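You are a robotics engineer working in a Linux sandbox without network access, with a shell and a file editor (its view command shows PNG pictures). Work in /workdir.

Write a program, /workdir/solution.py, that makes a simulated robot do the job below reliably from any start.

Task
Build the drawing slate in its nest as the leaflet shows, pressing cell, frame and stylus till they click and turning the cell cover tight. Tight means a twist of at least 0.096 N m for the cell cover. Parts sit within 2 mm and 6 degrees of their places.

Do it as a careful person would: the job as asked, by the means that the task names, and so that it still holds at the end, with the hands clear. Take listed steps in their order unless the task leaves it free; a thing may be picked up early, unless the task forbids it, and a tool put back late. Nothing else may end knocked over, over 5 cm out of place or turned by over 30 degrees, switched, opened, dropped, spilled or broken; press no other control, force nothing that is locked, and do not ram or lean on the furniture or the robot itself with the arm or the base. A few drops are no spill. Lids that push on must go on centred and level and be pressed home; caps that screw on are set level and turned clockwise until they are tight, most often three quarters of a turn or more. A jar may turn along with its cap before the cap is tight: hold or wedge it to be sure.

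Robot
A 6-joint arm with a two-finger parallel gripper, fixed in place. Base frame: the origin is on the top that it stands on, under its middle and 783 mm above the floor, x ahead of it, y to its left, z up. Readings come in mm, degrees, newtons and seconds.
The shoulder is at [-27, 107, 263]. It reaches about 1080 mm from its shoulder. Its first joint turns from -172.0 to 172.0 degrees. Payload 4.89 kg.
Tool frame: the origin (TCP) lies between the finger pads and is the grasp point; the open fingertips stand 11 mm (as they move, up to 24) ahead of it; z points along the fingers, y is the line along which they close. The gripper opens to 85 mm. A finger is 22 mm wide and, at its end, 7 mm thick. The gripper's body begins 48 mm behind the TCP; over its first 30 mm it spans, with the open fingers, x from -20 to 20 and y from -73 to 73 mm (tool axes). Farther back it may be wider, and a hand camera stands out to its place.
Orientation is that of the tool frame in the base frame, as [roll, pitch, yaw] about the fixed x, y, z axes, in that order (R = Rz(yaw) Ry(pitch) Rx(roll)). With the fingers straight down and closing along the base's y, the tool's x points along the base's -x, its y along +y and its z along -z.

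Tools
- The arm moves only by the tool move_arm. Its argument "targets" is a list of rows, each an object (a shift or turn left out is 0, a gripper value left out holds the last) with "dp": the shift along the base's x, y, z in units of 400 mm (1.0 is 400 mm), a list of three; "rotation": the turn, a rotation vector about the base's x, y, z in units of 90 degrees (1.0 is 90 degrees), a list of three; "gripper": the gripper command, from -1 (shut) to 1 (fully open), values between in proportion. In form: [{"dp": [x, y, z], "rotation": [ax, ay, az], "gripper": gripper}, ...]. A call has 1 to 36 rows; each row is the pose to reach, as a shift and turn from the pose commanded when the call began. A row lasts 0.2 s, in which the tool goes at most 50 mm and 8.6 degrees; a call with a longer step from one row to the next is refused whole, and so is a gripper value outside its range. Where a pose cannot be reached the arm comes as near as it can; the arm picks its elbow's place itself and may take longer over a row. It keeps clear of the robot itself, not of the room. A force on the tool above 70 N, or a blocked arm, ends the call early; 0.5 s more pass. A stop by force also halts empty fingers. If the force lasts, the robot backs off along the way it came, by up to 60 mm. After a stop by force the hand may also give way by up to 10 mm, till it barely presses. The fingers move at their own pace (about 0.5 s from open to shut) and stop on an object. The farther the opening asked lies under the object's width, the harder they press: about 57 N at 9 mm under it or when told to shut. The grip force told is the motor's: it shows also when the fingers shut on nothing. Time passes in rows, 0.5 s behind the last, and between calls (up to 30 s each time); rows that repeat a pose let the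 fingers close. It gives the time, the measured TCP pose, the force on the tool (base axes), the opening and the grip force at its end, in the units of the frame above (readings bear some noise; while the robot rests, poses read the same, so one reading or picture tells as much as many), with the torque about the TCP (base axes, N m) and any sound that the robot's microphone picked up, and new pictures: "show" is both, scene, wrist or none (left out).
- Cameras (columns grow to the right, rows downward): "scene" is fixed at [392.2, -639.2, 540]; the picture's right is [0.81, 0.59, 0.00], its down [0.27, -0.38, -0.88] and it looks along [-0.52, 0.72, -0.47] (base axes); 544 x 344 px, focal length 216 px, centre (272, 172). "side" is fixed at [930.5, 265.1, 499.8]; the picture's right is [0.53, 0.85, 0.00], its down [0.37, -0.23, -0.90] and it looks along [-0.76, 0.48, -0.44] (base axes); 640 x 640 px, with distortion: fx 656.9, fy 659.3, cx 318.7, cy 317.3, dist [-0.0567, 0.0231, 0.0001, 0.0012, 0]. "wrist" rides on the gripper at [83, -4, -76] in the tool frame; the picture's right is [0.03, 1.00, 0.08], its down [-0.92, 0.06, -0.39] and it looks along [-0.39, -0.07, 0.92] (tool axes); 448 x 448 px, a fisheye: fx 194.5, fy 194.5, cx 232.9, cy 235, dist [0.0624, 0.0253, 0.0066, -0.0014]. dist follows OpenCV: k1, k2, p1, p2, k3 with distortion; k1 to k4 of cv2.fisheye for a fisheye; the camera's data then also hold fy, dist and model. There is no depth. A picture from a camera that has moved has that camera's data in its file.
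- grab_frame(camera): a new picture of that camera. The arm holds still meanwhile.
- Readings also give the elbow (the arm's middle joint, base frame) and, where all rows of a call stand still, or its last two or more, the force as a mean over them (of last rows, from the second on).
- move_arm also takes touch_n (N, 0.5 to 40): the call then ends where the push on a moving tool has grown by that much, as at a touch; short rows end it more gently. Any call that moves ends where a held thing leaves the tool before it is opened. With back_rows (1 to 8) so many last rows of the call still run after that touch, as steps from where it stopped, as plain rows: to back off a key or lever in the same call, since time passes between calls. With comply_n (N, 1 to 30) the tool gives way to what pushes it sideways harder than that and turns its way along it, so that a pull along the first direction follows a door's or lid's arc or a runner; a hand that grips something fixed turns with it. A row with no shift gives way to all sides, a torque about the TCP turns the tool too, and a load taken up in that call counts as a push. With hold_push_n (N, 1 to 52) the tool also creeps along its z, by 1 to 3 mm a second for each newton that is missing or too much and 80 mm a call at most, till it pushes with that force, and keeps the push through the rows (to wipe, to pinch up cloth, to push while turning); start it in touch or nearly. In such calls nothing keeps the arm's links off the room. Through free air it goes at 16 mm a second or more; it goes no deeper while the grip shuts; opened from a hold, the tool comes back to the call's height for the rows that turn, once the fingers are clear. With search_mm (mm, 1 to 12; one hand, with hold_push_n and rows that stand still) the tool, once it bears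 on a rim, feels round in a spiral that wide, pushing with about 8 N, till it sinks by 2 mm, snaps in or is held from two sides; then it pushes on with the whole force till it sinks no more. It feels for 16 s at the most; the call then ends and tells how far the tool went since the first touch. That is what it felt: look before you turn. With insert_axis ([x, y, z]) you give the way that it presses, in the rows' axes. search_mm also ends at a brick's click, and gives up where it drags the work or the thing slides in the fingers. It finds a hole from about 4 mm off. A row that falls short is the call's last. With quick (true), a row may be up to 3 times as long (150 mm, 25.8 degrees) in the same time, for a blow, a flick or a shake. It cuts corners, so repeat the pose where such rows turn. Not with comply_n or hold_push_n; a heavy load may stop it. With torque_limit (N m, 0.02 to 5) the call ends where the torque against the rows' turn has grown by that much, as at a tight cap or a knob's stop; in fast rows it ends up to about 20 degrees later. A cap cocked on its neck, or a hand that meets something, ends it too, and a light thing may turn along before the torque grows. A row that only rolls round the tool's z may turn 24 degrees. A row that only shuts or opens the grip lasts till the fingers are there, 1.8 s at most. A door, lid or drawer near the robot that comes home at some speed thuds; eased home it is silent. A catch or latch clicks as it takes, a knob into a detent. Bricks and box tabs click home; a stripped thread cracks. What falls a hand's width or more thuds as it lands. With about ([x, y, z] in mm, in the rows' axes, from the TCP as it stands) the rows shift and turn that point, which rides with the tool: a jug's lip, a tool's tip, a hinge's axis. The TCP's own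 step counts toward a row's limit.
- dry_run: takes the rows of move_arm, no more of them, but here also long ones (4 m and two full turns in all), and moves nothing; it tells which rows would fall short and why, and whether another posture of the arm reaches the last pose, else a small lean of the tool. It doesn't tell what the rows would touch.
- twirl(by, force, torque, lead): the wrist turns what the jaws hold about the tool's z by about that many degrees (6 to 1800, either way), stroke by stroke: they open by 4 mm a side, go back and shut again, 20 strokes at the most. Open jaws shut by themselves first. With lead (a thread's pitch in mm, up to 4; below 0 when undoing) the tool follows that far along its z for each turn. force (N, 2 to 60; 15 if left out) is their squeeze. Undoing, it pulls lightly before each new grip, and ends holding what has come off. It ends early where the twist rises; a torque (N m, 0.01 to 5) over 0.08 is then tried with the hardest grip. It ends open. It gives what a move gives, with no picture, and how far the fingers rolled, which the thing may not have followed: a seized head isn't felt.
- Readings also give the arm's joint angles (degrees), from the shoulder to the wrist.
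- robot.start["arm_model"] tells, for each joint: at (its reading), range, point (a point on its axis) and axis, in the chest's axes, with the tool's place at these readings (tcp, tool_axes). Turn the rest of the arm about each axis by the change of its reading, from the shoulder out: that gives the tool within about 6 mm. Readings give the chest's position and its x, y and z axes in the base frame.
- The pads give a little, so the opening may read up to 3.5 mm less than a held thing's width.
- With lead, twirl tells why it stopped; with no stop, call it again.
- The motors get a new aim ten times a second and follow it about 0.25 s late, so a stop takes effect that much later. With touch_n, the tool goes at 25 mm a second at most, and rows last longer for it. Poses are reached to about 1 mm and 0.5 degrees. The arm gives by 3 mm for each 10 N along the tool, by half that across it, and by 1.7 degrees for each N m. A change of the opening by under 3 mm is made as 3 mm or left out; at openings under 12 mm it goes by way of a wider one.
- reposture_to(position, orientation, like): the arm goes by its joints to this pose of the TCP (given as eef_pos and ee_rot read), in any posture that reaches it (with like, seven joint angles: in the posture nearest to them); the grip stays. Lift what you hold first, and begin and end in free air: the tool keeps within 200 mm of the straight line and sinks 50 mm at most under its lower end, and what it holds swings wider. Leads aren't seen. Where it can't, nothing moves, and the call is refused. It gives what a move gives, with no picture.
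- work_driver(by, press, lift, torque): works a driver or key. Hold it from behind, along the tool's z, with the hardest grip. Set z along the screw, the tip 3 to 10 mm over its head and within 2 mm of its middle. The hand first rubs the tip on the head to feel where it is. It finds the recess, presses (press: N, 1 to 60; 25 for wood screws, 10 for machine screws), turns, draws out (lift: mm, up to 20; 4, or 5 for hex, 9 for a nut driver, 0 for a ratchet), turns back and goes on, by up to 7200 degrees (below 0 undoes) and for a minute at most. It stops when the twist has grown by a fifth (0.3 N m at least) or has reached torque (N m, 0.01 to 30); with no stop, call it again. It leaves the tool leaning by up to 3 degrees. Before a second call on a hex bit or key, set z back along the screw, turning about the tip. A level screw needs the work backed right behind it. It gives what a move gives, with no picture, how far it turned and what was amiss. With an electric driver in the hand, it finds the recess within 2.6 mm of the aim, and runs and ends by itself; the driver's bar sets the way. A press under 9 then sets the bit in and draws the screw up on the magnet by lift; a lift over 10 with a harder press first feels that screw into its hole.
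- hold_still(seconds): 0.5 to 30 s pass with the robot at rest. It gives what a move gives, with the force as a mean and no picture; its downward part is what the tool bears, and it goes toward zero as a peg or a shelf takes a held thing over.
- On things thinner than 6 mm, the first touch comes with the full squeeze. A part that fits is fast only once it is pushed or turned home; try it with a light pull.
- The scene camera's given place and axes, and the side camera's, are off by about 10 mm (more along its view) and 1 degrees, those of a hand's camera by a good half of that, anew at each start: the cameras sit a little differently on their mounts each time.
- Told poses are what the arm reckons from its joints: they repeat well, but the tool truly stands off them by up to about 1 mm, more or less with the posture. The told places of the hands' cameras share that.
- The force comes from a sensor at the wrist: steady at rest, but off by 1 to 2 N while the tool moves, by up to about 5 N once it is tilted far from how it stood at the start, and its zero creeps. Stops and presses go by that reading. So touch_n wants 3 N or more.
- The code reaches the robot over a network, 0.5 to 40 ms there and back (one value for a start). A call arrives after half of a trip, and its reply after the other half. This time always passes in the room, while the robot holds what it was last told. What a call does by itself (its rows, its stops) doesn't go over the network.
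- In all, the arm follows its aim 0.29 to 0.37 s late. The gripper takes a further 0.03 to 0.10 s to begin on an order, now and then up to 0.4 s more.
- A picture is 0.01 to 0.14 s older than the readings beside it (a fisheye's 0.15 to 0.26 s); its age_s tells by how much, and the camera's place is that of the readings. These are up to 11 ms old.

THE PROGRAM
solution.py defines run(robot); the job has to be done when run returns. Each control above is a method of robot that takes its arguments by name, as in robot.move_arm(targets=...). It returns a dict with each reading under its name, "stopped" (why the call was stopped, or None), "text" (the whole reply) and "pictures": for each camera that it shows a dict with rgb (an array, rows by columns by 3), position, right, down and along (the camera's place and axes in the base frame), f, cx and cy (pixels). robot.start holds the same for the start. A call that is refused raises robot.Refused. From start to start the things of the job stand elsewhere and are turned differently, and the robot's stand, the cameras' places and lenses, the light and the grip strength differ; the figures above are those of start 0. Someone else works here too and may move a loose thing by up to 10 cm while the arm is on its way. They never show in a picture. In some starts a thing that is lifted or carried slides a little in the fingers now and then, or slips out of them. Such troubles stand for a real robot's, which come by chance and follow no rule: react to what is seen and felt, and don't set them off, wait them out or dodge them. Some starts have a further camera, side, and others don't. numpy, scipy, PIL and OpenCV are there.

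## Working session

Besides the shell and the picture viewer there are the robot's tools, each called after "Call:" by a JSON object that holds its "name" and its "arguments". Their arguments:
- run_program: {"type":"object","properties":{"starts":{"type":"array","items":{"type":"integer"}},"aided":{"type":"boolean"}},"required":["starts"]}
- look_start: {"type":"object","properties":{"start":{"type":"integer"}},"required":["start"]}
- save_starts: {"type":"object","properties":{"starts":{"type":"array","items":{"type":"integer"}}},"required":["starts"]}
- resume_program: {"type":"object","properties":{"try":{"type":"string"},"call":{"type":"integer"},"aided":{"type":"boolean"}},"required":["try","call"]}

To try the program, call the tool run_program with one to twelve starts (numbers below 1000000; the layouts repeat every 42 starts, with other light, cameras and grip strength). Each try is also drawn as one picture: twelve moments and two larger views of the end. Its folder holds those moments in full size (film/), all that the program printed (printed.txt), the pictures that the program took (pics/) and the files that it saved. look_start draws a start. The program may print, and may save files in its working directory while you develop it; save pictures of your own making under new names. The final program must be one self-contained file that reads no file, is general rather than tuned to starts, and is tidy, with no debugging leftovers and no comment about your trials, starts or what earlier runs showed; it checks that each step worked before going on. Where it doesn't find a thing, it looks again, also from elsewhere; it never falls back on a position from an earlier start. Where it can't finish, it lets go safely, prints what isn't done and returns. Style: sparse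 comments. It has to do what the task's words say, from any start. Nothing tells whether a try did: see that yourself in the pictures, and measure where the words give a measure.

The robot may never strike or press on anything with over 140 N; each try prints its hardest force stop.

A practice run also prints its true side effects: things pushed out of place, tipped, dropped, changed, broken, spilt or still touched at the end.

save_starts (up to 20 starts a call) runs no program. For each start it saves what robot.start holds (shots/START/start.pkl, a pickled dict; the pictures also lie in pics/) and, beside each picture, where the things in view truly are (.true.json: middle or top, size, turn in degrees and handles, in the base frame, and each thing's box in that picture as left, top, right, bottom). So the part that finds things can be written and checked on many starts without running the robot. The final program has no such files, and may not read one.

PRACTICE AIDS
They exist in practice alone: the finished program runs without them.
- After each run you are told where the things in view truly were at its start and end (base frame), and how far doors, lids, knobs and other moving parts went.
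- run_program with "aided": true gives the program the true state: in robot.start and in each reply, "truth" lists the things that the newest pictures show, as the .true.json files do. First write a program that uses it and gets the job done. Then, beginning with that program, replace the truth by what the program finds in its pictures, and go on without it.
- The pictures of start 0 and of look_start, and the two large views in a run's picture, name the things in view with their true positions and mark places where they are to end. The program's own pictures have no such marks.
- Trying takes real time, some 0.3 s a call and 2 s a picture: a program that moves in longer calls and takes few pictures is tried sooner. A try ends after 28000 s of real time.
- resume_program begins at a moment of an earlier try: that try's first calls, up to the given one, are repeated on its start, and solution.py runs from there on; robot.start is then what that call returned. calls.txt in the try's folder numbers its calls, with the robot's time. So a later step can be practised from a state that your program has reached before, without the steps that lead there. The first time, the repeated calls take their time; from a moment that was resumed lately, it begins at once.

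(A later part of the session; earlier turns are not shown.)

Call:
{"name": "run_program", "arguments": {"starts": [1,2,3,4,5,6,7,8,9,10,11,12], "aided": true}}

```text
start 1: the program ran to its end; ended at 110 s after 59 calls; force stops 0; side effects: none; picture: runs/010_start1/film.png
truly, at the start (base frame, mm): round magnet middle [331.0, 836.0, 6.0], turned -132.0 degrees; round magnet middle [293.0, 744.0, 6.0], turned -123.0 degrees; slate circuit board middle [128.0, 551.0, 6.0], turned 83.0 degrees; erase key middle [246.0, 796.0, -3.0], turned -107.0 degrees; lock slider middle [228.0, 608.0, -2.0], turned -64.0 degrees; screen panel middle [110.0, 448.0, 6.0], turned -112.0 degrees; coin cell middle [259.0, 651.0, 5.0], turned 67.0 degrees; slate frame middle [50.0, 557.0, 7.0], turned -110.0 degrees; cell cover middle [353.0, 747.0, -3.0], turned 25.0 degrees; stylus middle [277.0, 500.0, -6.0], turned 49.0 degrees; front shell middle [-176.0, 604.0, 1.0], turned 79.0 degrees; battery middle [-159.0, 647.0, 0.0], turned -99.0 degrees; toy handle number two middle [-171.0, 648.0, -3.0], turned -99.0 degrees; foam tray middle [-532.0, 536.0, 15.0], turned -100.0 degrees; slate parts board middle [82.0, 497.0, -1.0], turned 78.0 degrees; foam tray middle [-486.0, 784.0, 15.0], turned -101.0 degrees
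truly, at the end (base frame, mm): round magnet middle [331.0, 836.0, 6.0], turned -132.0 degrees; round magnet middle [293.0, 744.0, 6.0], turned -123.0 degrees; slate circuit board middle [128.0, 551.0, 6.0], turned 83.0 degrees; erase key middle [246.0, 796.0, -3.0], turned -107.0 degrees; lock slider middle [228.0, 608.0, -2.0], turned -64.0 degrees; screen panel middle [110.0, 448.0, 6.0], turned -112.0 degrees; coin cell middle [259.0, 651.0, 5.0], turned 67.0 degrees; slate frame middle [50.0, 557.0, 7.0], turned -110.0 degrees; cell cover middle [353.0, 747.0, -3.0], turned 25.0 degrees; stylus middle [277.0, 500.0, -6.0], turned 49.0 degrees; slate parts board middle [82.0, 497.0, -1.0], turned 78.0 degrees; battery middle [-159.0, 647.0, 0.0], turned -99.0 degrees; slate back middle [148.0, 758.0, 4.0], turned 77.0 degrees; front shell middle [-176.0, 604.0, 1.0], turned 79.0 degrees; toy handle number two middle [-171.0, 648.0, -3.0], turned -99.0 degrees; battery lead middle [-197.0, 633.0, 7.0]

start 2: the program ran to its end; ended at 106 s after 56 calls; force stops 0; side effects: none; picture: runs/010_start2/film.png
truly, at the start (base frame, mm): round magnet middle [469.0, -509.0, 15.0], turned 115.0 degrees; round magnet middle [624.0, -648.0, 15.0], turned -49.0 degrees; slate circuit board middle [432.0, -404.0, 15.0], turned 132.0 degrees; erase key middle [613.0, -310.0, 5.0], turned 75.0 degrees; lock slider middle [640.0, -601.0, 2.0], turned 142.0 degrees; screen panel middle [353.0, -319.0, 15.0], turned 128.0 degrees; coin cell middle [549.0, -578.0, 14.0], turned 155.0 degrees; slate frame middle [476.0, -217.0, 17.0], turned -92.0 degrees; cell cover middle [603.0, -701.0, 5.0], turned -35.0 degrees; stylus middle [256.0, -386.0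, 2.0], turned 150.0 degrees; slate parts board middle [409.0, -332.0, 8.0], turned -46.0 degrees
truly, at the end (base frame, mm): round magnet middle [469.0, -509.0, 15.0], turned 115.0 degrees; round magnet middle [624.0, -648.0, 15.0], turned -49.0 degrees; slate circuit board middle [432.0, -404.0, 15.0], turned 132.0 degrees; erase key middle [613.0, -310.0, 5.0], turned 75.0 degrees; lock slider middle [640.0, -601.0, 2.0], turned 142.0 degrees; screen panel middle [353.0, -319.0, 15.0], turned 128.0 degrees; coin cell middle [549.0, -578.0, 14.0], turned 155.0 degrees; slate frame middle [476.0, -217.0, 17.0], turned -92.0 degrees; cell cover middle [603.0, -701.0, 5.0], turned -35.0 degrees; stylus middle [256.0, -386.0, 2.0], turned 150.0 degrees; slate parts board middle [409.0, -332.0, 8.0], turned -46.0 degrees; front shell middle [626.0, -90.0, 8.0], turned -38.0 degrees; battery middle [656.0, -125.0, 8.0], turned 144.0 degrees; toy handle number two middle [662.0, -116.0, 4.0], turned 144.0 degrees; battery lead middle [660.0, -85.0, 14.0]; slate back middle [616.0, -449.0, 13.0], turned -40.0 degrees
no view lock slider pre

start 3: the program ran to its end; ended at 116 s after 59 calls; force stops 0; side effects: none; picture: runs/010_start3/film.png
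truly, at the start (base frame, mm): round magnet middle [777.0, -63.0, 14.0], turned 24.0 degrees; round magnet middle [948.0, 52.0, 14.0], turned 41.0 degrees; slate circuit board middle [622.0, -76.0, 15.0], turned -144.0 degrees; erase key middle [983.0, 69.0, 11.0], turned -82.0 degrees; lock slider middle [661.0, 24.0, 8.0], turned -137.0 degrees; screen panel middle [522.0, -133.0, 15.0], turned -167.0 degrees; coin cell middle [859.0, -6.0, 13.0], turned 14.0 degrees; slate frame middle [499.0, -13.0, 19.0], turned -71.0 degrees; cell cover middle [958.0, -7.0, 6.0], turned -149.0 degrees; stylus middle [712.0, -140.0, 3.0], turned 62.0 degrees; slate parts board middle [548.0, -79.0, 8.0], turned 27.0 degrees; slate back middle [744.0, 95.0, 13.0], turned 31.0 degrees; small parts board middle [880.0, 10.0, 6.0], turned 33.0 degrees; battery middle [449.0, 237.0, 9.0], turned -145.0 degrees
truly, at the end (base frame, mm): round magnet middle [777.0, -63.0, 14.0], turned 24.0 degrees; round magnet middle [948.0, 52.0, 14.0], turned 41.0 degrees; slate circuit board middle [622.0, -76.0, 15.0], turned -144.0 degrees; erase key middle [983.0, 69.0, 11.0], turned -82.0 degrees; lock slider middle [661.0, 24.0, 8.0], turned -137.0 degrees; screen panel middle [522.0, -133.0, 15.0], turned -167.0 degrees; coin cell middle [859.0, -6.0, 13.0], turned 14.0 degrees; slate frame middle [499.0, -13.0, 19.0], turned -71.0 degrees; cell cover middle [958.0, -7.0, 6.0], turned -149.0 degrees; stylus middle [712.0, -140.0, 3.0], turned 62.0 degrees; slate parts board middle [548.0, -79.0, 8.0], turned 27.0 degrees; front shell middle [407.0, 220.0, 9.0], turned 33.0 degrees; battery middle [449.0, 237.0, 9.0], turned -145.0 degrees; slate back middle [744.0, 95.0, 13.0],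 turned 31.0 degrees; toy handle number two middle [443.0, 246.0, 6.0], turned -145.0 degrees; battery lead middle [413.0, 253.0, 16.0]

start 4: the program ran to its end; ended at 106 s after 58 calls; force stops 0; side effects: none; picture: runs/010_start4/film.png
truly, at the start (base frame, mm): round magnet middle [927.0, 33.0, 14.0], turned -176.0 degrees; round magnet middle [823.0, 24.0, 14.0], turned -158.0 degrees; slate circuit board middle [624.0, 126.0, 14.0], turned -161.0 degrees; erase key middle [807.0, 73.0, 5.0], turned 172.0 degrees; lock slider middle [694.0, 135.0, 7.0], turned -126.0 degrees; screen panel middle [517.0, 86.0, 14.0], turned -149.0 degrees; coin cell middle [725.0, 12.0, 13.0], turned 18.0 degrees; slate frame middle [538.0, 212.0, 13.0], turned 136.0 degrees; cell cover middle [961.0, -22.0, 5.0], turned 165.0 degrees; stylus middle [572.0, -54.0, 2.0], turned 0.0 degrees; slate parts board middle [545.0, 136.0, 7.0], turned 20.0 degrees
truly, at the end (base frame, mm): round magnet middle [927.0, 33.0, 14.0], turned -176.0 degrees; round magnet middle [823.0, 24.0, 14.0], turned -158.0 degrees; slate circuit board middle [624.0, 126.0, 14.0], turned -161.0 degrees; erase key middle [807.0, 73.0, 5.0], turned 172.0 degrees; lock slider middle [694.0, 135.0, 7.0], turned -126.0 degrees; screen panel middle [517.0, 86.0, 14.0], turned -149.0 degrees; coin cell middle [725.0, 12.0, 13.0], turned 18.0 degrees; slate frame middle [538.0, 212.0, 13.0], turned 136.0 degrees; cell cover middle [961.0, -22.0, 5.0], turned 165.0 degrees; stylus middle [572.0, -54.0, 2.0], turned 0.0 degrees; slate parts board middle [545.0, 136.0, 7.0], turned 20.0 degrees; front shell middle [545.0, 420.0, 8.0], turned 8.0 degrees; battery middle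 [590.0, 418.0, 8.0], turned -170.0 degrees; toy handle number two middle [589.0, 429.0, 4.0], turned -170.0 degrees; battery lead middle [565.0, 449.0, 15.0]; slate back middle [796.0, 164.0, 12.0], turned 6.0 degrees

start 5: the program ran to its end; ended at 105 s after 58 calls; force stops 0; side effects: none; picture: runs/010_start5/film.png
truly, at the start (base frame, mm): round magnet middle [176.0, 652.0, 16.0], turned -91.0 degrees; round magnet middle [210.0, 868.0, 16.0], turned -121.0 degrees; slate circuit board middle [124.0, 553.0, 16.0], turned -132.0 degrees; erase key middle [248.0, 801.0, 6.0], turned -146.0 degrees; lock slider middle [176.0, 629.0, 15.0], turned 173.0 degrees; screen panel middle [110.0, 436.0, 16.0], turned 66.0 degrees; coin cell middle [188.0, 757.0, 15.0], turned 58.0 degrees; slate frame middle [11.0, 542.0, 16.0], turned 133.0 degrees; cell cover middle [223.0, 889.0, 13.0], turned 75.0 degrees; stylus middle [61.0, 320.0, 4.0], turned -171.0 degrees; slate parts board middle [77.0, 488.0, 9.0], turned 83.0 degrees; slate back middle [45.0, 738.0, 14.0], turned 84.0 degrees; small parts board middle [193.0, 785.0, 6.0], turned 81.0 degrees
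truly, at the end (base frame, mm): round magnet middle [176.0, 652.0, 16.0], turned -91.0 degrees; round magnet middle [210.0, 868.0, 16.0], turned -121.0 degrees; slate circuit board middle [124.0, 553.0, 16.0], turned -132.0 degrees; erase key middle [248.0, 801.0, 6.0], turned -146.0 degrees; lock slider middle [176.0, 629.0, 15.0], turned 173.0 degrees; screen panel middle [110.0, 436.0, 16.0], turned 66.0 degrees; coin cell middle [188.0, 757.0, 15.0], turned 58.0 degrees; slate frame middle [11.0, 542.0, 16.0], turned 133.0 degrees; cell cover middle [223.0, 889.0, 13.0], turned 75.0 degrees; stylus middle [61.0, 320.0, 4.0], turned -171.0 degrees; slate parts board middle [77.0, 488.0, 9.0], turned 83.0 degrees; slate back middle [45.0, 738.0, 14.0], turned 84.0 degrees; battery middle [-245.0, 586.0, 9.0], turned -92.0 degrees; front shell middle [-256.0, 542.0, 9.0], turned 86.0 degrees; toy handle number two middle [-256.0, 587.0, 6.0], turned -92.0 degrees; small parts board middle [193.0, 785.0, 6.0], turned 81.0 degrees

start 6: the program ran to its end; ended at 97 s after 58 calls; force stops 0; side effects: none; picture: runs/010_start6/film.png
truly, at the start (base frame, mm): round magnet middle [658.0, 43.0, 9.0], turned -147.0 degrees; round magnet middle [741.0, 100.0, 9.0], turned -157.0 degrees; slate circuit board middle [548.0, 12.0, 9.0], turned 39.0 degrees; erase key middle [798.0, 125.0, 5.0], turned -133.0 degrees; lock slider middle [683.0, 130.0, 2.0], turned 75.0 degrees; screen panel middle [477.0, -61.0, 9.0], turned 26.0 degrees; coin cell middle [819.0, 163.0, 8.0], turned -165.0 degrees; slate frame middle [453.0, 81.0, 8.0], turned -39.0 degrees; cell cover middle [771.0, 58.0, 0.0], turned -72.0 degrees; stylus middle [498.0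, -159.0, 3.0], turned 87.0 degrees; battery middle [317.0, 277.0, 4.0], turned -132.0 degrees; front shell middle [280.0, 251.0, 4.0], turned 46.0 degrees; toy handle number two middle [308.0, 285.0, 0.0], turned -132.0 degrees; battery lead middle [277.0, 286.0, 11.0]; slate parts board middle [482.0, -11.0, 2.0], turned 48.0 degrees; slate back middle [635.0, 204.0, 7.0], turned 44.0 degrees
truly, at the end (base frame, mm): round magnet middle [658.0, 43.0, 9.0], turned -147.0 degrees; round magnet middle [741.0, 100.0, 9.0], turned -157.0 degrees; slate circuit board middle [548.0, 12.0, 9.0], turned 39.0 degrees; erase key middle [798.0, 125.0, 5.0], turned -133.0 degrees; lock slider middle [683.0, 130.0, 2.0], turned 75.0 degrees; screen panel middle [477.0, -61.0, 9.0], turned 26.0 degrees; coin cell middle [819.0, 163.0, 8.0], turned -165.0 degrees; slate frame middle [453.0, 81.0, 8.0], turned -39.0 degrees; cell cover middle [771.0, 58.0, 0.0], turned -72.0 degrees; stylus middle [498.0, -159.0, 3.0], turned 87.0 degrees; slate parts board middle [482.0, -11.0, 2.0], turned 48.0 degrees; slate back middle [635.0, 204.0, 7.0], turned 44.0 degrees; battery middle [317.0, 277.0, 4.0], turned -132.0 degrees; front shell middle [280.0, 251.0, 4.0], turned 46.0 degrees; toy handle number two middle [308.0, 285.0, 0.0], turned -132.0 degrees; battery lead middle [277.0, 286.0, 11.0]

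start 7: the program ran to its end; ended at 101 s after 58 calls; force stops 0; side effects: none; picture: runs/010_start7/film.png
truly, at the start (base frame, mm): round magnet middle [599.0, -423.0, 7.0], turned -36.0 degrees; round magnet middle [673.0, -486.0, 7.0], turned 155.0 degrees; slate circuit board middle [499.0, -339.0, 7.0], turned -41.0 degrees; erase key middle [524.0, -440.0, -2.0], turned -73.0 degrees; lock slider middle [642.0, -440.0, 6.0], turned 34.0 degrees; screen panel middle [405.0, -272.0, 7.0], turned 127.0 degrees; coin cell middle [745.0, -543.0, 6.0], turned -38.0 degrees; slate frame middle [587.0, -228.0, 6.0], turned 148.0 degrees; cell cover middle [644.0, -532.0, -1.0], turned 25.0 degrees; stylus middle [442.0, -124.0, 1.0], turned 166.0 degrees; slate parts board middle [459.0, -271.0, 1.0], turned -32.0 degrees
truly, at the end (base frame, mm): round magnet middle [599.0, -423.0, 7.0], turned -36.0 degrees; round magnet middle [673.0, -486.0, 7.0], turned 155.0 degrees; slate circuit board middle [499.0, -339.0, 7.0], turned -41.0 degrees; erase key middle [524.0, -440.0, -2.0], turned -73.0 degrees; lock slider middle [642.0, -440.0, 6.0], turned 34.0 degrees; screen panel middle [405.0, -272.0, 7.0], turned 127.0 degrees; coin cell middle [745.0, -543.0, 6.0], turned -38.0 degrees; slate frame middle [587.0, -228.0, 6.0], turned 148.0 degrees; cell cover middle [644.0, -532.0, -1.0], turned 25.0 degrees; stylus middle [442.0, -124.0, 1.0], turned 166.0 degrees; slate parts board middle [459.0, -271.0, 1.0], turned -32.0 degrees; slate back middle [727.0, -356.0, 6.0], turned -33.0 degrees; front shell middle [690.0, 1.0, 2.0], turned -31.0 degrees; toy handle number two middle [730.0, -19.0, -2.0], turned 151.0 degrees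; small parts board middle [690.0, -500.0, -2.0], turned -38.0 degrees; toy handle number three middle [1023.0, -173.0, -2.0], turned 142.0 degrees

start 8: the program ran to its end; ended at 98 s after 58 calls; force stops 0; side effects: none; picture: runs/010_start8/film.png
truly, at the start (base frame, mm): round magnet middle [441.0, -489.0, 8.0], turned -16.0 degrees; round magnet middle [517.0, -557.0, 8.0], turned 144.0 degrees; slate circuit board middle [397.0, -364.0, 9.0], turned -48.0 degrees; erase key middle [473.0, -587.0, -1.0], turned 6.0 degrees; lock slider middle [627.0, -644.0, 7.0], turned -90.0 degrees; screen panel middle [306.0, -302.0, 8.0], turned -60.0 degrees; coin cell middle [588.0, -626.0, 7.0], turned 158.0 degrees; slate frame middle [496.0, -250.0, 6.0], turned 89.0 degrees; cell cover middle [419.0, -550.0, 0.0], turned -60.0 degrees; stylus middle [228.0, -343.0, 2.0], turned -48.0 degrees; slate parts board middle [365.0, -301.0, 2.0], turned -37.0 degrees; small parts board middle [532.0, -573.0, -1.0], turned -43.0 degrees; slate back middle [595.0, -442.0, 7.0], turned -42.0 degrees
truly, at the end (base frame, mm): round magnet middle [441.0, -489.0, 8.0], turned -16.0 degrees; round magnet middle [517.0, -557.0, 8.0], turned 144.0 degrees; slate circuit board middle [397.0, -364.0, 9.0], turned -48.0 degrees; erase key middle [473.0, -587.0, -1.0], turned 6.0 degrees; lock slider middle [627.0, -644.0, 7.0], turned -90.0 degrees; screen panel middle [306.0, -302.0, 8.0], turned -60.0 degrees; coin cell middle [588.0, -626.0, 7.0], turned 158.0 degrees; slate frame middle [496.0, -250.0, 6.0], turned 89.0 degrees; cell cover middle [419.0, -550.0, 0.0], turned -60.0 degrees; stylus middle [228.0, -343.0, 2.0], turned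 -48.0 degrees; slate parts board middle [365.0, -301.0, 2.0], turned -37.0 degrees; battery middle [643.0, -119.0, 3.0], turned 142.0 degrees; front shell middle [614.0, -84.0, 3.0], turned -40.0 degrees; toy handle number two middle [650.0, -109.0, -1.0], turned 142.0 degrees; slate back middle [595.0, -442.0, 7.0], turned -42.0 degrees; battery lead middle [649.0, -79.0, 9.0]

start 9: the program ran to its end; ended at 106 s after 58 calls; force stops 0; side effects: none; picture: runs/010_start9/film.png
truly, at the start (base frame, mm): round magnet middle [195.0, 637.0, 7.0], turned 94.0 degrees; round magnet middle [196.0, 746.0, 7.0], turned 115.0 degrees; slate circuit board middle [104.0, 557.0, 8.0], turned 54.0 degrees; erase key middle [255.0, 890.0, -2.0], turned 28.0 degrees; lock slider middle [191.0, 622.0, 6.0], turned -10.0 degrees; screen panel middle [93.0, 436.0, 8.0], turned -97.0 degrees; coin cell middle [195.0, 855.0, 6.0], turned -107.0 degrees; slate frame middle [-44.0, 481.0, 13.0], turned 63.0 degrees; cell cover middle [208.0, 781.0, 4.0], turned -105.0 degrees; stylus middle [156.0, 536.0, 2.0], turned -85.0 degrees; slate parts board middle [56.0, 486.0, 1.0], turned 84.0 degrees
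truly, at the end (base frame, mm): round magnet middle [195.0, 637.0, 7.0], turned 94.0 degrees; round magnet middle [196.0, 746.0, 7.0], turned 115.0 degrees; slate circuit board middle [104.0, 557.0, 8.0], turned 54.0 degrees; erase key middle [255.0, 890.0, -2.0], turned 28.0 degrees; lock slider middle [191.0, 622.0, 6.0], turned -10.0 degrees; screen panel middle [93.0, 436.0, 8.0], turned -97.0 degrees; coin cell middle [195.0, 855.0, 6.0], turned -107.0 degrees; slate frame middle [-44.0, 481.0, 13.0], turned 63.0 degrees; cell cover middle [208.0, 781.0, 4.0], turned -105.0 degrees; stylus middle [156.0, 536.0, 2.0], turned -85.0 degrees; slate parts board middle [56.0, 486.0, 1.0], turned 84.0 degrees; front shell middle [-253.0, 529.0, 1.0], turned 88.0 degrees; battery middle [-243.0, 573.0, 1.0], turned -90.0 degrees; toy handle number two middle [-255.0, 573.0, -3.0], turned -90.0 degrees; battery lead middle [-278.0, 553.0, 8.0]; slate back middle [42.0, 732.0, 7.0], turned 86.0 degrees

start 10: the program ran to its end; ended at 112 s after 60 calls; force stops 0; side effects: none; picture: runs/010_start10/film.png
truly, at the start (base frame, mm): round magnet middle [770.0, -24.0, 7.0], turned -172.0 degrees; round magnet middle [873.0, -3.0, 7.0], turned -173.0 degrees; slate circuit board middle [648.0, 90.0, 5.0], turned -173.0 degrees; erase key middle [780.0, 39.0, -4.0], turned -14.0 degrees; lock slider middle [734.0, 79.0, -2.0], turned 4.0 degrees; screen panel middle [543.0, 60.0, 5.0], turned -171.0 degrees; coin cell middle [971.0, 13.0, 6.0], turned -10.0 degrees; slate frame middle [535.0, -22.0, 5.0], turned 0.0 degrees; cell cover middle [1010.0, 28.0, 3.0], turned -10.0 degrees; stylus middle [697.0, -72.0, -6.0], turned 2.0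 degrees; slate parts board middle [573.0, 101.0, -1.0], turned 15.0 degrees
truly, at the end (base frame, mm): round magnet middle [770.0, -24.0, 7.0], turned -172.0 degrees; round magnet middle [873.0, -3.0, 7.0], turned -173.0 degrees; slate circuit board middle [648.0, 90.0, 5.0], turned -173.0 degrees; erase key middle [780.0, 39.0, -4.0], turned -14.0 degrees; lock slider middle [734.0, 79.0, -2.0], turned 4.0 degrees; screen panel middle [543.0, 60.0, 5.0], turned -171.0 degrees; coin cell middle [971.0, 13.0, 6.0], turned -10.0 degrees; slate frame middle [535.0, -22.0, 5.0], turned 0.0 degrees; cell cover middle [1010.0, 28.0, 3.0], turned -10.0 degrees; stylus middle [697.0, -72.0, -6.0], turned 2.0 degrees; slate parts board middle [573.0, 101.0, -1.0], turned 15.0 degrees; slate back middle [841.0, 135.0, 4.0], turned 8.0 degrees; small parts board middle [893.0, 0.0, -3.0], turned 10.0 degrees; front shell middle [581.0, 381.0, 1.0], turned 10.0 degrees; toy handle number two middle [624.0, 393.0, -3.0], turned -168.0 degrees

start 11: the program crashed; ended at 5 s after 6 calls; force stops 0; side effects: none; picture: runs/010_start11/film.png
truly, at the start (base frame, mm): round magnet middle [286.0, 958.0, 11.0], turned -91.0 degrees; round magnet middle [243.0, 769.0, 11.0], turned -115.0 degrees; slate circuit board middle [162.0, 641.0, 13.0], turned -110.0 degrees; erase key middle [339.0, 850.0, 3.0], turned 112.0 degrees; lock slider middle [316.0, 747.0, 5.0], turned 13.0 degrees; screen panel middle [134.0, 522.0, 13.0], turned 84.0 degrees; coin cell middle [261.0, 860.0, 10.0], turned -106.0 degrees; slate frame middle [42.0, 613.0, 13.0], turned 20.0 degrees; cell cover middle [326.0, 806.0, 3.0], turned -33.0 degrees; stylus middle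 [27.0, 519.0, 15.0], turned 174.0 degrees; front shell middle [-176.0, 670.0, 6.0], turned 81.0 degrees; slate parts board middle [110.0, 577.0, 6.0], turned 80.0 degrees; battery middle [-161.0, 712.0, 6.0], turned -97.0 degrees; toy handle number two middle [-173.0, 714.0, 3.0], turned -97.0 degrees
truly, at the end (base frame, mm): round magnet middle [286.0, 958.0, 11.0], turned -91.0 degrees; round magnet middle [243.0, 769.0, 11.0], turned -115.0 degrees; slate circuit board middle [162.0, 641.0, 13.0], turned -110.0 degrees; erase key middle [339.0, 850.0, 3.0], turned 112.0 degrees; lock slider middle [316.0, 747.0, 5.0], turned 13.0 degrees; screen panel middle [134.0, 522.0, 13.0], turned 84.0 degrees; coin cell middle [261.0, 860.0, 10.0], turned -106.0 degrees; slate frame middle [42.0, 613.0, 13.0], turned 20.0 degrees; cell cover middle [326.0, 806.0, 3.0], turned -33.0 degrees; stylus middle [27.0, 519.0, 15.0], turned 174.0 degrees; front shell middle [-176.0, 670.0, 6.0], turned 81.0 degrees; slate parts board middle [110.0, 577.0, 6.0], turned 80.0 degrees; battery middle [-161.0, 712.0, 6.0], turned -97.0 degrees; toy handle number two middle [-173.0, 714.0, 3.0], turned -97.0 degrees
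Traceback (most recent call last):
  File "solution.py", line 327, in run
    arm.room=room; arm.hub=S([-100,-140,0])
                           ~^^^^^^^^^^^^^^^
TypeError: 'NoneType' object is not callable

start 12: the program ran to its end; ended at 118 s after 60 calls; force stops 0; side effects: none; picture: runs/010_start12/film.png
truly, at the start (base frame, mm): round magnet middle [284.0, 914.0, 10.0], turned 92.0 degrees; round magnet middle [303.0, 828.0, 10.0], turned 77.0 degrees; slate circuit board middle [298.0, 549.0, 12.0], turned 116.0 degrees; erase key middle [359.0, 811.0, 2.0], turned -127.0 degrees; lock slider middle [329.0, 663.0, 4.0], turned -163.0 degrees; screen panel middle [320.0, 431.0, 12.0], turned 77.0 degrees; coin cell middle [326.0, 729.0, 9.0], turned 118.0 degrees; slate frame middle [143.0, 443.0, 13.0], turned 147.0 degrees; cell cover middle [336.0, 874.0, 2.0], turned 84.0 degrees; stylus middle [264.0, 744.0, -1.0], turned -97.0 degrees; slate parts board middle [278.0, 468.0, 5.0], turned 103.0 degrees
truly, at the end (base frame, mm): round magnet middle [284.0, 914.0, 10.0], turned 92.0 degrees; round magnet middle [303.0, 828.0, 10.0], turned 77.0 degrees; slate circuit board middle [298.0, 549.0, 12.0], turned 116.0 degrees; erase key middle [359.0, 811.0, 2.0], turned -127.0 degrees; lock slider middle [329.0, 663.0, 4.0], turned -163.0 degrees; screen panel middle [320.0, 431.0, 12.0], turned 77.0 degrees; coin cell middle [326.0, 729.0, 9.0], turned 118.0 degrees; slate frame middle [143.0, 443.0, 13.0], turned 147.0 degrees; cell cover middle [336.0, 874.0, 2.0], turned 84.0 degrees; stylus middle [264.0, 744.0, -1.0], turned -97.0 degrees; slate parts board middle [278.0, 468.0, 5.0], turned 103.0 degrees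; front shell middle [-66.0, 484.0, 5.0], turned 102.0 degrees; battery middle [-67.0, 529.0, 5.0], turned -76.0 degrees; toy handle number two middle [-78.0, 526.0, 1.0], turned -76.0 degrees; slate back middle [172.0, 752.0, 11.0], turned 100.0 degrees; small parts board middle [300.0, 847.0, 1.0], turned 101.0 degrees
```

Call:
{"name": "run_program", "arguments": {"starts": [13,14,15,16,18,19,21,22,23,25,26,27], "aided": true}}

```text
start 13: the program ran to its end; ended at 103 s after 58 calls; force stops 0; side effects: none; picture: runs/011_start13/film.png
truly, at the start (base frame, mm): round magnet middle [468.0, -606.0, 10.0], turned 131.0 degrees; round magnet middle [611.0, -754.0, 10.0], turned -52.0 degrees; slate circuit board middle [427.0, -407.0, 8.0], turned 127.0 degrees; erase key middle [400.0, -557.0, -1.0], turned 28.0 degrees; lock slider middle [598.0, -379.0, 1.0], turned 68.0 degrees; screen panel middle [360.0, -326.0, 8.0], turned 128.0 degrees; coin cell middle [542.0, -677.0, 9.0], turned -32.0 degrees; slate frame middle [483.0, -258.0, 13.0], turned 166.0 degrees; cell cover middle [579.0, -709.0, 6.0], turned -114.0 degrees; stylus middle [276.0, -444.0, -3.0], turned 102.0 degrees; slate parts board middle [408.0, -335.0, 2.0], turned -50.0 degrees; front shell middle [676.0, -183.0, 3.0], turned -46.0 degrees; battery middle [701.0, -221.0, 3.0], turned 136.0 degrees; toy handle number two middle [709.0, -214.0, -1.0], turned 136.0 degrees; slate back middle [615.0, -537.0, 7.0], turned -48.0 degrees
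truly, at the end (base frame, mm): round magnet middle [468.0, -606.0, 10.0], turned 131.0 degrees; round magnet middle [611.0, -754.0, 10.0], turned -52.0 degrees; slate circuit board middle [427.0, -407.0, 8.0], turned 127.0 degrees; erase key middle [400.0, -557.0, -1.0], turned 28.0 degrees; lock slider middle [598.0, -379.0, 1.0], turned 68.0 degrees; screen panel middle [360.0, -326.0, 8.0], turned 128.0 degrees; coin cell middle [542.0, -677.0, 9.0], turned -32.0 degrees; slate frame middle [483.0, -258.0, 13.0], turned 166.0 degrees; cell cover middle [579.0, -709.0, 6.0], turned -114.0 degrees; stylus middle [276.0, -444.0, -3.0], turned 102.0 degrees; slate parts board middle [408.0, -335.0, 2.0], turned -50.0 degrees; front shell middle [676.0, -183.0, 3.0], turned -46.0 degrees; battery middle [701.0, -221.0, 3.0], turned 136.0 degrees; toy handle number two middle [709.0, -214.0, -1.0], turned 136.0 degrees; battery lead middle [711.0, -183.0, 9.0]; slate back middle [615.0, -537.0, 7.0], turned -48.0 degrees

start 14: the program ran to its end; ended at 109 s after 60 calls; force stops 0; side effects: none; picture: runs/011_start14/film.png
truly, at the start (base frame, mm): round magnet middle [746.0, -98.0, 9.0], turned 174.0 degrees; round magnet middle [944.0, -107.0, 9.0], turned -9.0 degrees; slate circuit board middle [643.0, -23.0, 12.0], turned -179.0 degrees; erase key middle [832.0, -44.0, 1.0], turned -56.0 degrees; lock slider middle [754.0, 144.0, 3.0], turned 57.0 degrees; screen panel middle [523.0, 3.0, 11.0], turned 170.0 degrees; coin cell middle [846.0, -99.0, 8.0], turned 7.0 degrees; slate frame middle [448.0, 90.0, 10.0], turned -141.0 degrees; cell cover middle [934.0, -167.0, 2.0], turned -37.0 degrees; stylus middle [508.0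, -88.0, 5.0], turned 91.0 degrees
truly, at the end (base frame, mm): round magnet middle [746.0, -98.0, 9.0], turned 174.0 degrees; round magnet middle [944.0, -107.0, 9.0], turned -9.0 degrees; slate circuit board middle [643.0, -23.0, 12.0], turned -179.0 degrees; erase key middle [832.0, -44.0, 1.0], turned -56.0 degrees; lock slider middle [754.0, 144.0, 3.0], turned 57.0 degrees; screen panel middle [523.0, 3.0, 11.0], turned 170.0 degrees; coin cell middle [846.0, -99.0, 8.0], turned 7.0 degrees; slate frame middle [448.0, 90.0, 10.0], turned -141.0 degrees; cell cover middle [934.0, -167.0, 2.0], turned -37.0 degrees; stylus middle [508.0, -88.0, 5.0], turned 91.0 degrees; slate parts board middle [575.0, 26.0, 4.0], turned -11.0 degrees; front shell middle [619.0, 333.0, 4.0], turned -2.0 degrees; battery middle [663.0, 323.0, 4.0], turned 180.0 degrees; toy handle number two middle [663.0, 334.0, 0.0], turned 180.0 degrees; slate back middle [823.0, 37.0, 10.0], turned -4.0 degrees

start 15: the program ran to its end; ended at 114 s after 58 calls; force stops 0; side effects: none; picture: runs/011_start15/film.png
truly, at the start (base frame, mm): round magnet middle [945.0, 41.0, 7.0], turned -142.0 degrees; round magnet middle [859.0, -16.0, 7.0], turned 58.0 degrees; slate circuit board middle [625.0, -56.0, 8.0], turned 7.0 degrees; erase key middle [1004.0, 35.0, -2.0], turned -5.0 degrees; lock slider middle [806.0, 41.0, -1.0], turned -169.0 degrees; screen panel middle [529.0, -114.0, 7.0], turned 17.0 degrees; coin cell middle [770.0, -74.0, 6.0], turned -113.0 degrees; slate frame middle [493.0, 3.0, 12.0], turned 114.0 degrees; cell cover middle [967.0, 69.0, 5.0], turned 86.0 degrees; stylus middle [714.0, -60.0, -4.0], turned -43.0 degrees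; toy handle number two middle [447.0, 252.0, -2.0], turned -145.0 degrees; battery middle [453.0, 243.0, 1.0], turned -145.0 degrees; front shell middle [411.0, 226.0, 2.0], turned 33.0 degrees; foam tray middle [326.0, 574.0, 16.0], turned -147.0 degrees; front shell middle [677.0, 424.0, 2.0], turned 24.0 degrees; foam tray middle [115.0, 435.0, 16.0], turned -146.0 degrees
truly, at the end (base frame, mm): round magnet middle [945.0, 41.0, 7.0], turned -142.0 degrees; round magnet middle [859.0, -16.0, 7.0], turned 58.0 degrees; slate circuit board middle [625.0, -56.0, 8.0], turned 7.0 degrees; erase key middle [1004.0, 35.0, -2.0], turned -5.0 degrees; lock slider middle [806.0, 41.0, -1.0], turned -169.0 degrees; screen panel middle [529.0, -114.0, 7.0], turned 17.0 degrees; coin cell middle [770.0, -74.0, 6.0], turned -113.0 degrees; slate frame middle [493.0, 3.0, 12.0], turned 114.0 degrees; cell cover middle [967.0, 69.0, 5.0], turned 86.0 degrees; stylus middle [714.0, -60.0, -4.0], turned -43.0 degrees; slate parts board middle [548.0, -62.0, 1.0], turned 28.0 degrees; front shell middle [411.0, 226.0, 2.0], turned 33.0 degrees; battery middle [453.0, 243.0, 1.0], turned -145.0 degrees; toy handle number two middle [447.0, 252.0, -2.0], turned -145.0 degrees; slate back middle [747.0, 99.0, 6.0], turned 31.0 degrees; battery lead middle [417.0, 260.0, 8.0]

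start 16: the program ran to its end; ended at 111 s after 59 calls; force stops 0; side effects: none; picture: runs/011_start16/film.png
truly, at the start (base frame, mm): round magnet middle [145.0, 920.0, 13.0], turned 73.0 degrees; round magnet middle [140.0, 813.0, 13.0], turned -79.0 degrees; slate circuit board middle [70.0, 593.0, 14.0], turned -117.0 degrees; erase key middle [76.0, 684.0, 4.0], turned 89.0 degrees; lock slider middle [114.0, 666.0, 6.0], turned -116.0 degrees; screen panel middle [68.0, 477.0, 14.0], turned -84.0 degrees; coin cell middle [137.0, 705.0, 12.0], turned -85.0 degrees; slate frame middle [-98.0, 457.0, 12.0], turned 124.0 degrees; cell cover middle [197.0, 835.0, 4.0], turned 166.0 degrees; stylus middle [0.0, 636.0, 8.0], turned 65.0 degrees; slate parts board middle [31.0, 523.0, 7.0], turned 86.0 degrees; slate back middle [-3.0, 783.0, 13.0], turned 88.0 degrees; small parts board middle [141.0, 835.0, 4.0], turned 88.0 degrees
truly, at the end (base frame, mm): round magnet middle [145.0, 920.0, 13.0], turned 73.0 degrees; round magnet middle [140.0, 813.0, 13.0], turned -79.0 degrees; slate circuit board middle [70.0, 593.0, 14.0], turned -117.0 degrees; erase key middle [76.0, 684.0, 4.0], turned 89.0 degrees; lock slider middle [114.0, 666.0, 6.0], turned -116.0 degrees; screen panel middle [68.0, 477.0, 14.0], turned -84.0 degrees; coin cell middle [137.0, 705.0, 12.0], turned -85.0 degrees; slate frame middle [-98.0, 457.0, 12.0], turned 124.0 degrees; cell cover middle [197.0, 835.0, 4.0], turned 166.0 degrees; stylus middle [0.0, 636.0, 8.0], turned 65.0 degrees; slate parts board middle [31.0, 523.0, 7.0], turned 86.0 degrees; front shell middle [-288.0, 567.0, 8.0], turned 90.0 degrees; battery middle [-281.0, 612.0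, 7.0], turned -88.0 degrees; toy handle number two middle [-292.0, 611.0, 4.0], turned -88.0 degrees; battery lead middle [-315.0, 590.0, 14.0]; slate back middle [-3.0, 783.0, 13.0], turned 88.0 degrees

start 18: the program ran to its end; ended at 114 s after 59 calls; force stops 0; side effects: none; picture: runs/011_start18/film.png
truly, at the start (base frame, mm): round magnet middle [205.0, 678.0, 11.0], turned 94.0 degrees; round magnet middle [233.0, 880.0, 11.0], turned -95.0 degrees; slate circuit board middle [92.0, 563.0, 11.0], turned -114.0 degrees; erase key middle [286.0, 895.0, 1.0], turned -7.0 degrees; lock slider middle [277.0, 759.0, 4.0], turned -129.0 degrees; screen panel middle [86.0, 452.0, 11.0], turned -104.0 degrees; coin cell middle [219.0, 782.0, 10.0], turned 110.0 degrees; slate frame middle [-45.0, 479.0, 11.0], turned -7.0 degrees; cell cover middle [166.0, 825.0, 2.0], turned 131.0 degrees; stylus middle [126.0, 639.0, -1.0], turned -176.0 degrees; slate parts board middle [53.0, 499.0, 4.0], turned 84.0 degrees; slate back middle [74.0, 772.0, 9.0], turned 82.0 degrees; small parts board middle [223.0, 806.0, 2.0], turned 82.0 degrees; battery middle [-222.0, 633.0, 5.0], turned -94.0 degrees; front shell middle [-235.0, 590.0, 5.0], turned 84.0 degrees; toy handle number two middle [-234.0, 634.0, 1.0], turned -94.0 degrees
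truly, at the end (base frame, mm): round magnet middle [205.0, 678.0, 11.0], turned 94.0 degrees; round magnet middle [233.0, 880.0, 11.0], turned -95.0 degrees; slate circuit board middle [92.0, 563.0, 11.0], turned -114.0 degrees; erase key middle [286.0, 895.0, 1.0], turned -7.0 degrees; lock slider middle [277.0, 759.0, 4.0], turned -129.0 degrees; screen panel middle [86.0, 452.0, 11.0], turned -104.0 degrees; coin cell middle [219.0, 782.0, 10.0], turned 110.0 degrees; slate frame middle [-45.0, 479.0, 11.0], turned -7.0 degrees; cell cover middle [166.0, 825.0, 2.0], turned 131.0 degrees; stylus middle [126.0, 639.0, -1.0], turned -176.0 degrees; slate parts board middle [53.0, 499.0, 4.0], turned 84.0 degrees; front shell middle [-235.0, 590.0, 5.0], turned 84.0 degrees; battery middle [-222.0, 633.0, 5.0], turned -94.0 degrees; toy handle number two middle [-234.0, 634.0, 1.0], turned -94.0 degrees; battery lead middle [-259.0, 616.0, 12.0]; slate back middle [74.0, 772.0, 9.0], turned 82.0 degrees

start 19: the program ran to its end; ended at 113 s after 57 calls; force stops 0; side effects: none; picture: runs/011_start19/film.png
truly, at the start (base frame, mm): round magnet middle [159.0, 744.0, 11.0], turned -81.0 degrees; round magnet middle [168.0, 845.0, 11.0], turned -85.0 degrees; slate circuit board middle [86.0, 620.0, 10.0], turned -104.0 degrees; erase key middle [172.0, 900.0, 7.0], turned 1.0 degrees; lock slider middle [219.0, 843.0, 3.0], turned 17.0 degrees; screen panel middle [57.0, 518.0, 10.0], turned 91.0 degrees; coin cell middle [192.0, 943.0, 10.0], turned 91.0 degrees; slate frame middle [8.0, 646.0, 12.0], turned 101.0 degrees; cell cover middle [119.0, 890.0, 1.0], turned -21.0 degrees; stylus middle [-9.0, 403.0, -2.0], turned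 -28.0 degrees; slate parts board middle [38.0, 564.0, 3.0], turned 76.0 degrees; slate back middle [25.0, 820.0, 8.0], turned 82.0 degrees; front shell middle [-282.0, 636.0, 5.0], turned 84.0 degrees; battery middle [-269.0, 680.0, 5.0], turned -94.0 degrees; toy handle number two middle [-281.0, 680.0, 1.0], turned -94.0 degrees; battery lead middle [-306.0, 662.0, 11.0]
truly, at the end (base frame, mm): round magnet middle [159.0, 744.0, 11.0], turned -81.0 degrees; round magnet middle [168.0, 845.0, 11.0], turned -85.0 degrees; slate circuit board middle [86.0, 620.0, 10.0], turned -104.0 degrees; erase key middle [172.0, 900.0, 7.0], turned 1.0 degrees; lock slider middle [219.0, 843.0, 3.0], turned 17.0 degrees; screen panel middle [57.0, 518.0, 10.0], turned 91.0 degrees; coin cell middle [192.0, 943.0, 10.0], turned 91.0 degrees; slate frame middle [8.0, 646.0, 12.0], turned 101.0 degrees; cell cover middle [119.0, 890.0, 1.0], turned -21.0 degrees; stylus middle [-9.0, 403.0, -2.0], turned -28.0 degrees; slate parts board middle [38.0, 564.0, 3.0], turned 76.0 degrees; slate back middle [25.0, 820.0, 8.0], turned 82.0 degrees; battery middle [-269.0, 680.0, 5.0], turned -94.0 degrees; front shell middle [-282.0, 636.0, 5.0], turned 84.0 degrees; toy handle number two middle [-281.0, 680.0, 1.0], turned -94.0 degrees; small parts board middle [177.0, 871.0, 2.0], turned 80.0 degrees
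no view cell cover pre

start 21: the program ran to its end; ended at 103 s after 58 calls; force stops 0; side effects: none; picture: runs/011_start21/film.png
truly, at the start (base frame, mm): round magnet middle [261.0, 688.0, 6.0], turned 56.0 degrees; round magnet middle [283.0, 789.0, 6.0], turned -67.0 degrees; slate circuit board middle [155.0, 600.0, 8.0], turned -81.0 degrees; erase key middle [193.0, 379.0, -2.0], turned -58.0 degrees; lock slider middle [17.0, 722.0, 0.0], turned -43.0 degrees; screen panel middle [129.0, 488.0, 7.0], turned -98.0 degrees; coin cell middle [310.0, 895.0, 5.0], turned -91.0 degrees; slate frame middle [26.0, 569.0, 10.0], turned 61.0 degrees; cell cover middle [208.0, 782.0, -2.0], turned 133.0 degrees; stylus middle [228.0, 590.0, 1.0], turned 97.0 degrees; slate parts board middle [109.0, 538.0, 0.0], turned 78.0 degrees; slate back middle [125.0, 787.0, 6.0], turned 80.0 degrees; small parts board middle [291.0, 815.0, -2.0], turned 78.0 degrees; battery middle [-176.0, 660.0, 1.0], turned -96.0 degrees
truly, at the end (base frame, mm): round magnet middle [261.0, 688.0, 6.0], turned 56.0 degrees; round magnet middle [283.0, 789.0, 6.0], turned -67.0 degrees; slate circuit board middle [155.0, 600.0, 8.0], turned -81.0 degrees; erase key middle [193.0, 379.0, -2.0], turned -58.0 degrees; lock slider middle [17.0, 722.0, 0.0], turned -43.0 degrees; screen panel middle [129.0, 488.0, 7.0], turned -98.0 degrees; coin cell middle [310.0, 895.0, 5.0], turned -91.0 degrees; slate frame middle [26.0, 569.0, 10.0], turned 61.0 degrees; cell cover middle [208.0, 782.0, -2.0], turned 133.0 degrees; stylus middle [228.0, 590.0, 1.0], turned 97.0 degrees; slate parts board middle [109.0, 538.0, 0.0], turned 78.0 degrees; battery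 middle [-176.0, 660.0, 1.0], turned -96.0 degrees; front shell middle [-190.0, 617.0, 2.0], turned 82.0 degrees; toy handle number two middle [-188.0, 661.0, -2.0], turned -96.0 degrees; slate back middle [125.0, 787.0, 6.0], turned 80.0 degrees; battery lead middle [-214.0, 644.0, 8.0]

start 22: the program ran to its end; ended at 104 s after 58 calls; force stops 0; side effects: none; picture: runs/011_start22/film.png
truly, at the start (base frame, mm): round magnet middle [224.0, 688.0, 5.0], turned -128.0 degrees; round magnet middle [242.0, 777.0, 5.0], turned 78.0 degrees; slate circuit board middle [156.0, 596.0, 6.0], turned 98.0 degrees; erase key middle [275.0, 586.0, -4.0], turned -176.0 degrees; lock slider middle [296.0, 803.0, -2.0], turned -122.0 degrees; screen panel middle [152.0, 484.0, 5.0], turned -85.0 degrees; coin cell middle [259.0, 869.0, 4.0], turned 101.0 degrees; slate frame middle [-27.0, 591.0, 3.0], turned -3.0 degrees; cell cover middle [178.0, 742.0, -3.0], turned 71.0 degrees; stylus middle [222.0, 526.0, 6.0], turned 86.0 degrees; slate parts board middle [122.0, 533.0, -1.0], turned 86.0 degrees; slate back middle [103.0, 776.0, 4.0], turned 81.0 degrees; small parts board middle [247.0, 800.0, -3.0], turned 78.0 degrees; front shell middle [-209.0, 600.0, 0.0], turned 83.0 degrees; battery middle [-196.0, 643.0, 0.0], turned -95.0 degrees
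truly, at the end (base frame, mm): round magnet middle [224.0, 688.0, 5.0], turned -128.0 degrees; round magnet middle [242.0, 777.0, 5.0], turned 78.0 degrees; slate circuit board middle [156.0, 596.0, 6.0], turned 98.0 degrees; erase key middle [275.0, 586.0, -4.0], turned -176.0 degrees; lock slider middle [296.0, 803.0, -2.0], turned -122.0 degrees; screen panel middle [152.0, 484.0, 5.0], turned -85.0 degrees; coin cell middle [259.0, 869.0, 4.0], turned 101.0 degrees; slate frame middle [-27.0, 591.0, 3.0], turned -3.0 degrees; cell cover middle [178.0, 742.0, -3.0], turned 71.0 degrees; stylus middle [222.0, 526.0, 6.0], turned 86.0 degrees; battery middle [-196.0, 643.0, 0.0], turned -95.0 degrees; slate parts board middle [122.0, 533.0, -1.0], turned 86.0 degrees; front shell middle [-209.0, 600.0, 0.0], turned 83.0 degrees; toy handle number two middle [-207.0, 644.0, -4.0], turned -95.0 degrees; battery lead middle [-232.0, 626.0, 7.0]; slate back middle [103.0, 776.0, 4.0], turned 81.0 degrees

start 23: the program ran to its end; ended at 103 s after 58 calls; force stops 0; side effects: none; picture: runs/011_start23/film.png
truly, at the start (base frame, mm): round magnet middle [171.0, 690.0, 11.0], turned 72.0 degrees; round magnet middle [192.0, 899.0, 11.0], turned -92.0 degrees; slate circuit board middle [88.0, 570.0, 13.0], turned 80.0 degrees; erase key middle [217.0, 762.0, 3.0], turned -160.0 degrees; lock slider middle [201.0, 808.0, 11.0], turned 117.0 degrees; screen panel middle [81.0, 453.0, 13.0], turned 69.0 degrees; coin cell middle [179.0, 797.0, 11.0], turned 80.0 degrees; slate frame middle [-84.0, 477.0, 13.0], turned 122.0 degrees; cell cover middle [189.0, 834.0, 9.0], turned -49.0 degrees; stylus middle [109.0, 646.0, 0.0],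 turned 171.0 degrees; slate parts board middle [49.0, 500.0, 6.0], turned 87.0 degrees
truly, at the end (base frame, mm): round magnet middle [171.0, 690.0, 11.0], turned 72.0 degrees; round magnet middle [192.0, 899.0, 11.0], turned -92.0 degrees; slate circuit board middle [88.0, 570.0, 13.0], turned 80.0 degrees; erase key middle [217.0, 762.0, 3.0], turned -160.0 degrees; lock slider middle [201.0, 808.0, 11.0], turned 117.0 degrees; screen panel middle [81.0, 453.0, 13.0], turned 69.0 degrees; coin cell middle [179.0, 797.0, 11.0], turned 80.0 degrees; slate frame middle [-84.0, 477.0, 13.0], turned 122.0 degrees; cell cover middle [189.0, 834.0, 9.0], turned -49.0 degrees; stylus middle [109.0, 646.0, 0.0], turned 171.0 degrees; slate parts board middle [49.0, 500.0, 6.0], turned 87.0 degrees; front shell middle [-261.0, 582.0, 7.0], turned 87.0 degrees; battery middle [-251.0, 626.0, 7.0], turned -91.0 degrees; toy handle number two middle [-263.0, 627.0, 3.0], turned -91.0 degrees; battery lead middle [-287.0, 607.0, 13.0]; slate back middle [37.0, 781.0, 11.0], turned 85.0 degrees

start 25: the program ran to its end; ended at 107 s after 56 calls; force stops 0; side effects: none; picture: runs/011_start25/film.png
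truly, at the start (base frame, mm): round magnet middle [929.0, 275.0, 12.0], turned -129.0 degrees; round magnet middle [866.0, 204.0, 12.0], turned 27.0 degrees; slate circuit board middle [598.0, 90.0, 12.0], turned 33.0 degrees; erase key middle [817.0, 273.0, 3.0], turned -79.0 degrees; lock slider middle [702.0, -13.0, 5.0], turned -23.0 degrees; screen panel middle [524.0, 13.0, 12.0], turned -108.0 degrees; coin cell middle [789.0, 135.0, 11.0], turned -113.0 degrees; slate frame middle [428.0, 80.0, 14.0], turned 47.0 degrees; cell cover middle [733.0, 151.0, 3.0], turned 109.0 degrees; stylus middle [668.0, -5.0, 1.0], turned 37.0 degrees; battery middle [392.0, 340.0, 7.0], turned -132.0 degrees; toy handle number two middle [383.0, 348.0, 3.0], turned -132.0 degrees; front shell middle [355.0, 314.0, 7.0], turned 46.0 degrees; front shell middle [568.0, 567.0, 7.0], turned 37.0 degrees; slate back middle [710.0, 266.0, 10.0], turned 44.0 degrees; slate parts board middle [534.0, 64.0, 5.0], turned 47.0 degrees
truly, at the end (base frame, mm): round magnet middle [929.0, 275.0, 12.0], turned -129.0 degrees; round magnet middle [866.0, 204.0, 12.0], turned 27.0 degrees; slate circuit board middle [598.0, 90.0, 12.0], turned 33.0 degrees; erase key middle [817.0, 273.0, 3.0], turned -79.0 degrees; lock slider middle [702.0, -13.0, 5.0], turned -23.0 degrees; screen panel middle [524.0, 13.0, 12.0], turned -108.0 degrees; coin cell middle [789.0, 135.0, 11.0], turned -113.0 degrees; slate frame middle [428.0, 80.0, 14.0], turned 47.0 degrees; cell cover middle [733.0, 151.0, 3.0], turned 109.0 degrees; stylus middle [668.0, -5.0, 1.0], turned 37.0 degrees; slate parts board middle [534.0, 64.0, 5.0], turned 47.0 degrees; front shell middle [355.0, 314.0, 7.0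], turned 46.0 degrees; battery middle [392.0, 340.0, 7.0], turned -132.0 degrees; toy handle number two middle [383.0, 348.0, 3.0], turned -132.0 degrees; slate back middle [710.0, 266.0, 10.0], turned 44.0 degrees
no view erase key pre

start 26: the program ran to its end; ended at 102 s after 58 calls; force stops 0; side effects: none; picture: runs/011_start26/film.png
truly, at the start (base frame, mm): round magnet middle [231.0, 866.0, 14.0], turned -116.0 degrees; round magnet middle [215.0, 763.0, 14.0], turned 69.0 degrees; slate circuit board middle [123.0, 541.0, 16.0], turned 77.0 degrees; erase key middle [192.0, 609.0, 6.0], turned -148.0 degrees; lock slider middle [276.0, 855.0, 8.0], turned -166.0 degrees; screen panel middle [101.0, 418.0, 15.0], turned -93.0 degrees; coin cell middle [196.0, 664.0, 13.0], turned -128.0 degrees; slate frame middle [-54.0, 498.0, 15.0], turned -109.0 degrees; cell cover middle [138.0, 696.0, 8.0], turned -128.0 degrees; stylus middle [188.0, 365.0, 9.0], turned -83.0 degrees; slate parts board middle [77.0, 470.0, 8.0], turned 81.0 degrees; small parts board middle [215.0, 789.0, 5.0], turned 81.0 degrees
truly, at the end (base frame, mm): round magnet middle [231.0, 866.0, 14.0], turned -116.0 degrees; round magnet middle [215.0, 763.0, 14.0], turned 69.0 degrees; slate circuit board middle [123.0, 541.0, 16.0], turned 77.0 degrees; erase key middle [192.0, 609.0, 6.0], turned -148.0 degrees; lock slider middle [276.0, 855.0, 8.0], turned -166.0 degrees; screen panel middle [101.0, 418.0, 15.0], turned -93.0 degrees; coin cell middle [196.0, 664.0, 13.0], turned -128.0 degrees; slate frame middle [-54.0, 498.0, 15.0], turned -109.0 degrees; cell cover middle [138.0, 696.0, 8.0], turned -128.0 degrees; stylus middle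 [188.0, 365.0, 9.0], turned -83.0 degrees; slate parts board middle [77.0, 470.0, 8.0], turned 81.0 degrees; front shell middle [-244.0, 597.0, 9.0], turned 82.0 degrees; battery middle [-230.0, 640.0, 9.0], turned -96.0 degrees; toy handle number two middle [-241.0, 642.0, 5.0], turned -96.0 degrees; battery lead middle [-267.0, 624.0, 16.0]; slate back middle [71.0, 769.0, 14.0], turned 80.0 degrees

start 27: the program ran to its end; ended at 94 s after 56 calls; force stops 0; side effects: none; picture: runs/011_start27/film.png
truly, at the start (base frame, mm): round magnet middle [708.0, 53.0, 12.0], turned -138.0 degrees; round magnet middle [786.0, 106.0, 12.0], turned 37.0 degrees; slate circuit board middle [588.0, 5.0, 13.0], turned -111.0 degrees; erase key middle [784.0, 168.0, 2.0], turned -61.0 degrees; lock slider middle [691.0, 89.0, 5.0], turned 42.0 degrees; screen panel middle [493.0, -66.0, 13.0], turned 48.0 degrees; coin cell middle [862.0, 163.0, 11.0], turned 52.0 degrees; slate frame middle [459.0, 115.0, 10.0], turned -43.0 degrees; cell cover middle [922.0, 138.0, 3.0], turned -72.0 degrees; stylus middle [528.0, -149.0, 6.0], turned -142.0 degrees; slate back middle [662.0, 188.0, 11.0], turned 42.0 degrees; slate parts board middle [506.0, -6.0, 5.0], turned 38.0 degrees; battery middle [345.0, 269.0, 6.0], turned -134.0 degrees; toy handle number two middle [337.0, 277.0, 2.0], turned -134.0 degrees; small parts board middle [804.0, 120.0, 2.0], turned 37.0 degrees; front shell middle [308.0, 244.0, 6.0], turned 44.0 degrees
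truly, at the end (base frame, mm): round magnet middle [708.0, 53.0, 12.0], turned -138.0 degrees; round magnet middle [786.0, 106.0, 12.0], turned 37.0 degrees; slate circuit board middle [588.0, 5.0, 13.0], turned -111.0 degrees; erase key middle [784.0, 168.0, 2.0], turned -61.0 degrees; lock slider middle [691.0, 89.0, 5.0], turned 42.0 degrees; screen panel middle [493.0, -66.0, 13.0], turned 48.0 degrees; coin cell middle [862.0, 163.0, 11.0], turned 52.0 degrees; slate frame middle [459.0, 115.0, 10.0], turned -43.0 degrees; cell cover middle [922.0, 138.0, 3.0], turned -72.0 degrees; stylus middle [528.0, -149.0, 6.0], turned -142.0 degrees; slate parts board middle [506.0, -6.0, 5.0], turned 38.0 degrees; battery middle [345.0, 269.0, 6.0], turned -134.0 degrees; front shell middle [308.0, 244.0, 6.0], turned 44.0 degrees; toy handle number two middle [337.0, 277.0, 2.0], turned -134.0 degrees; slate back middle [662.0, 188.0, 11.0], turned 42.0 degrees; battery lead middle [306.0, 279.0, 12.0]
no view erase key pre
```

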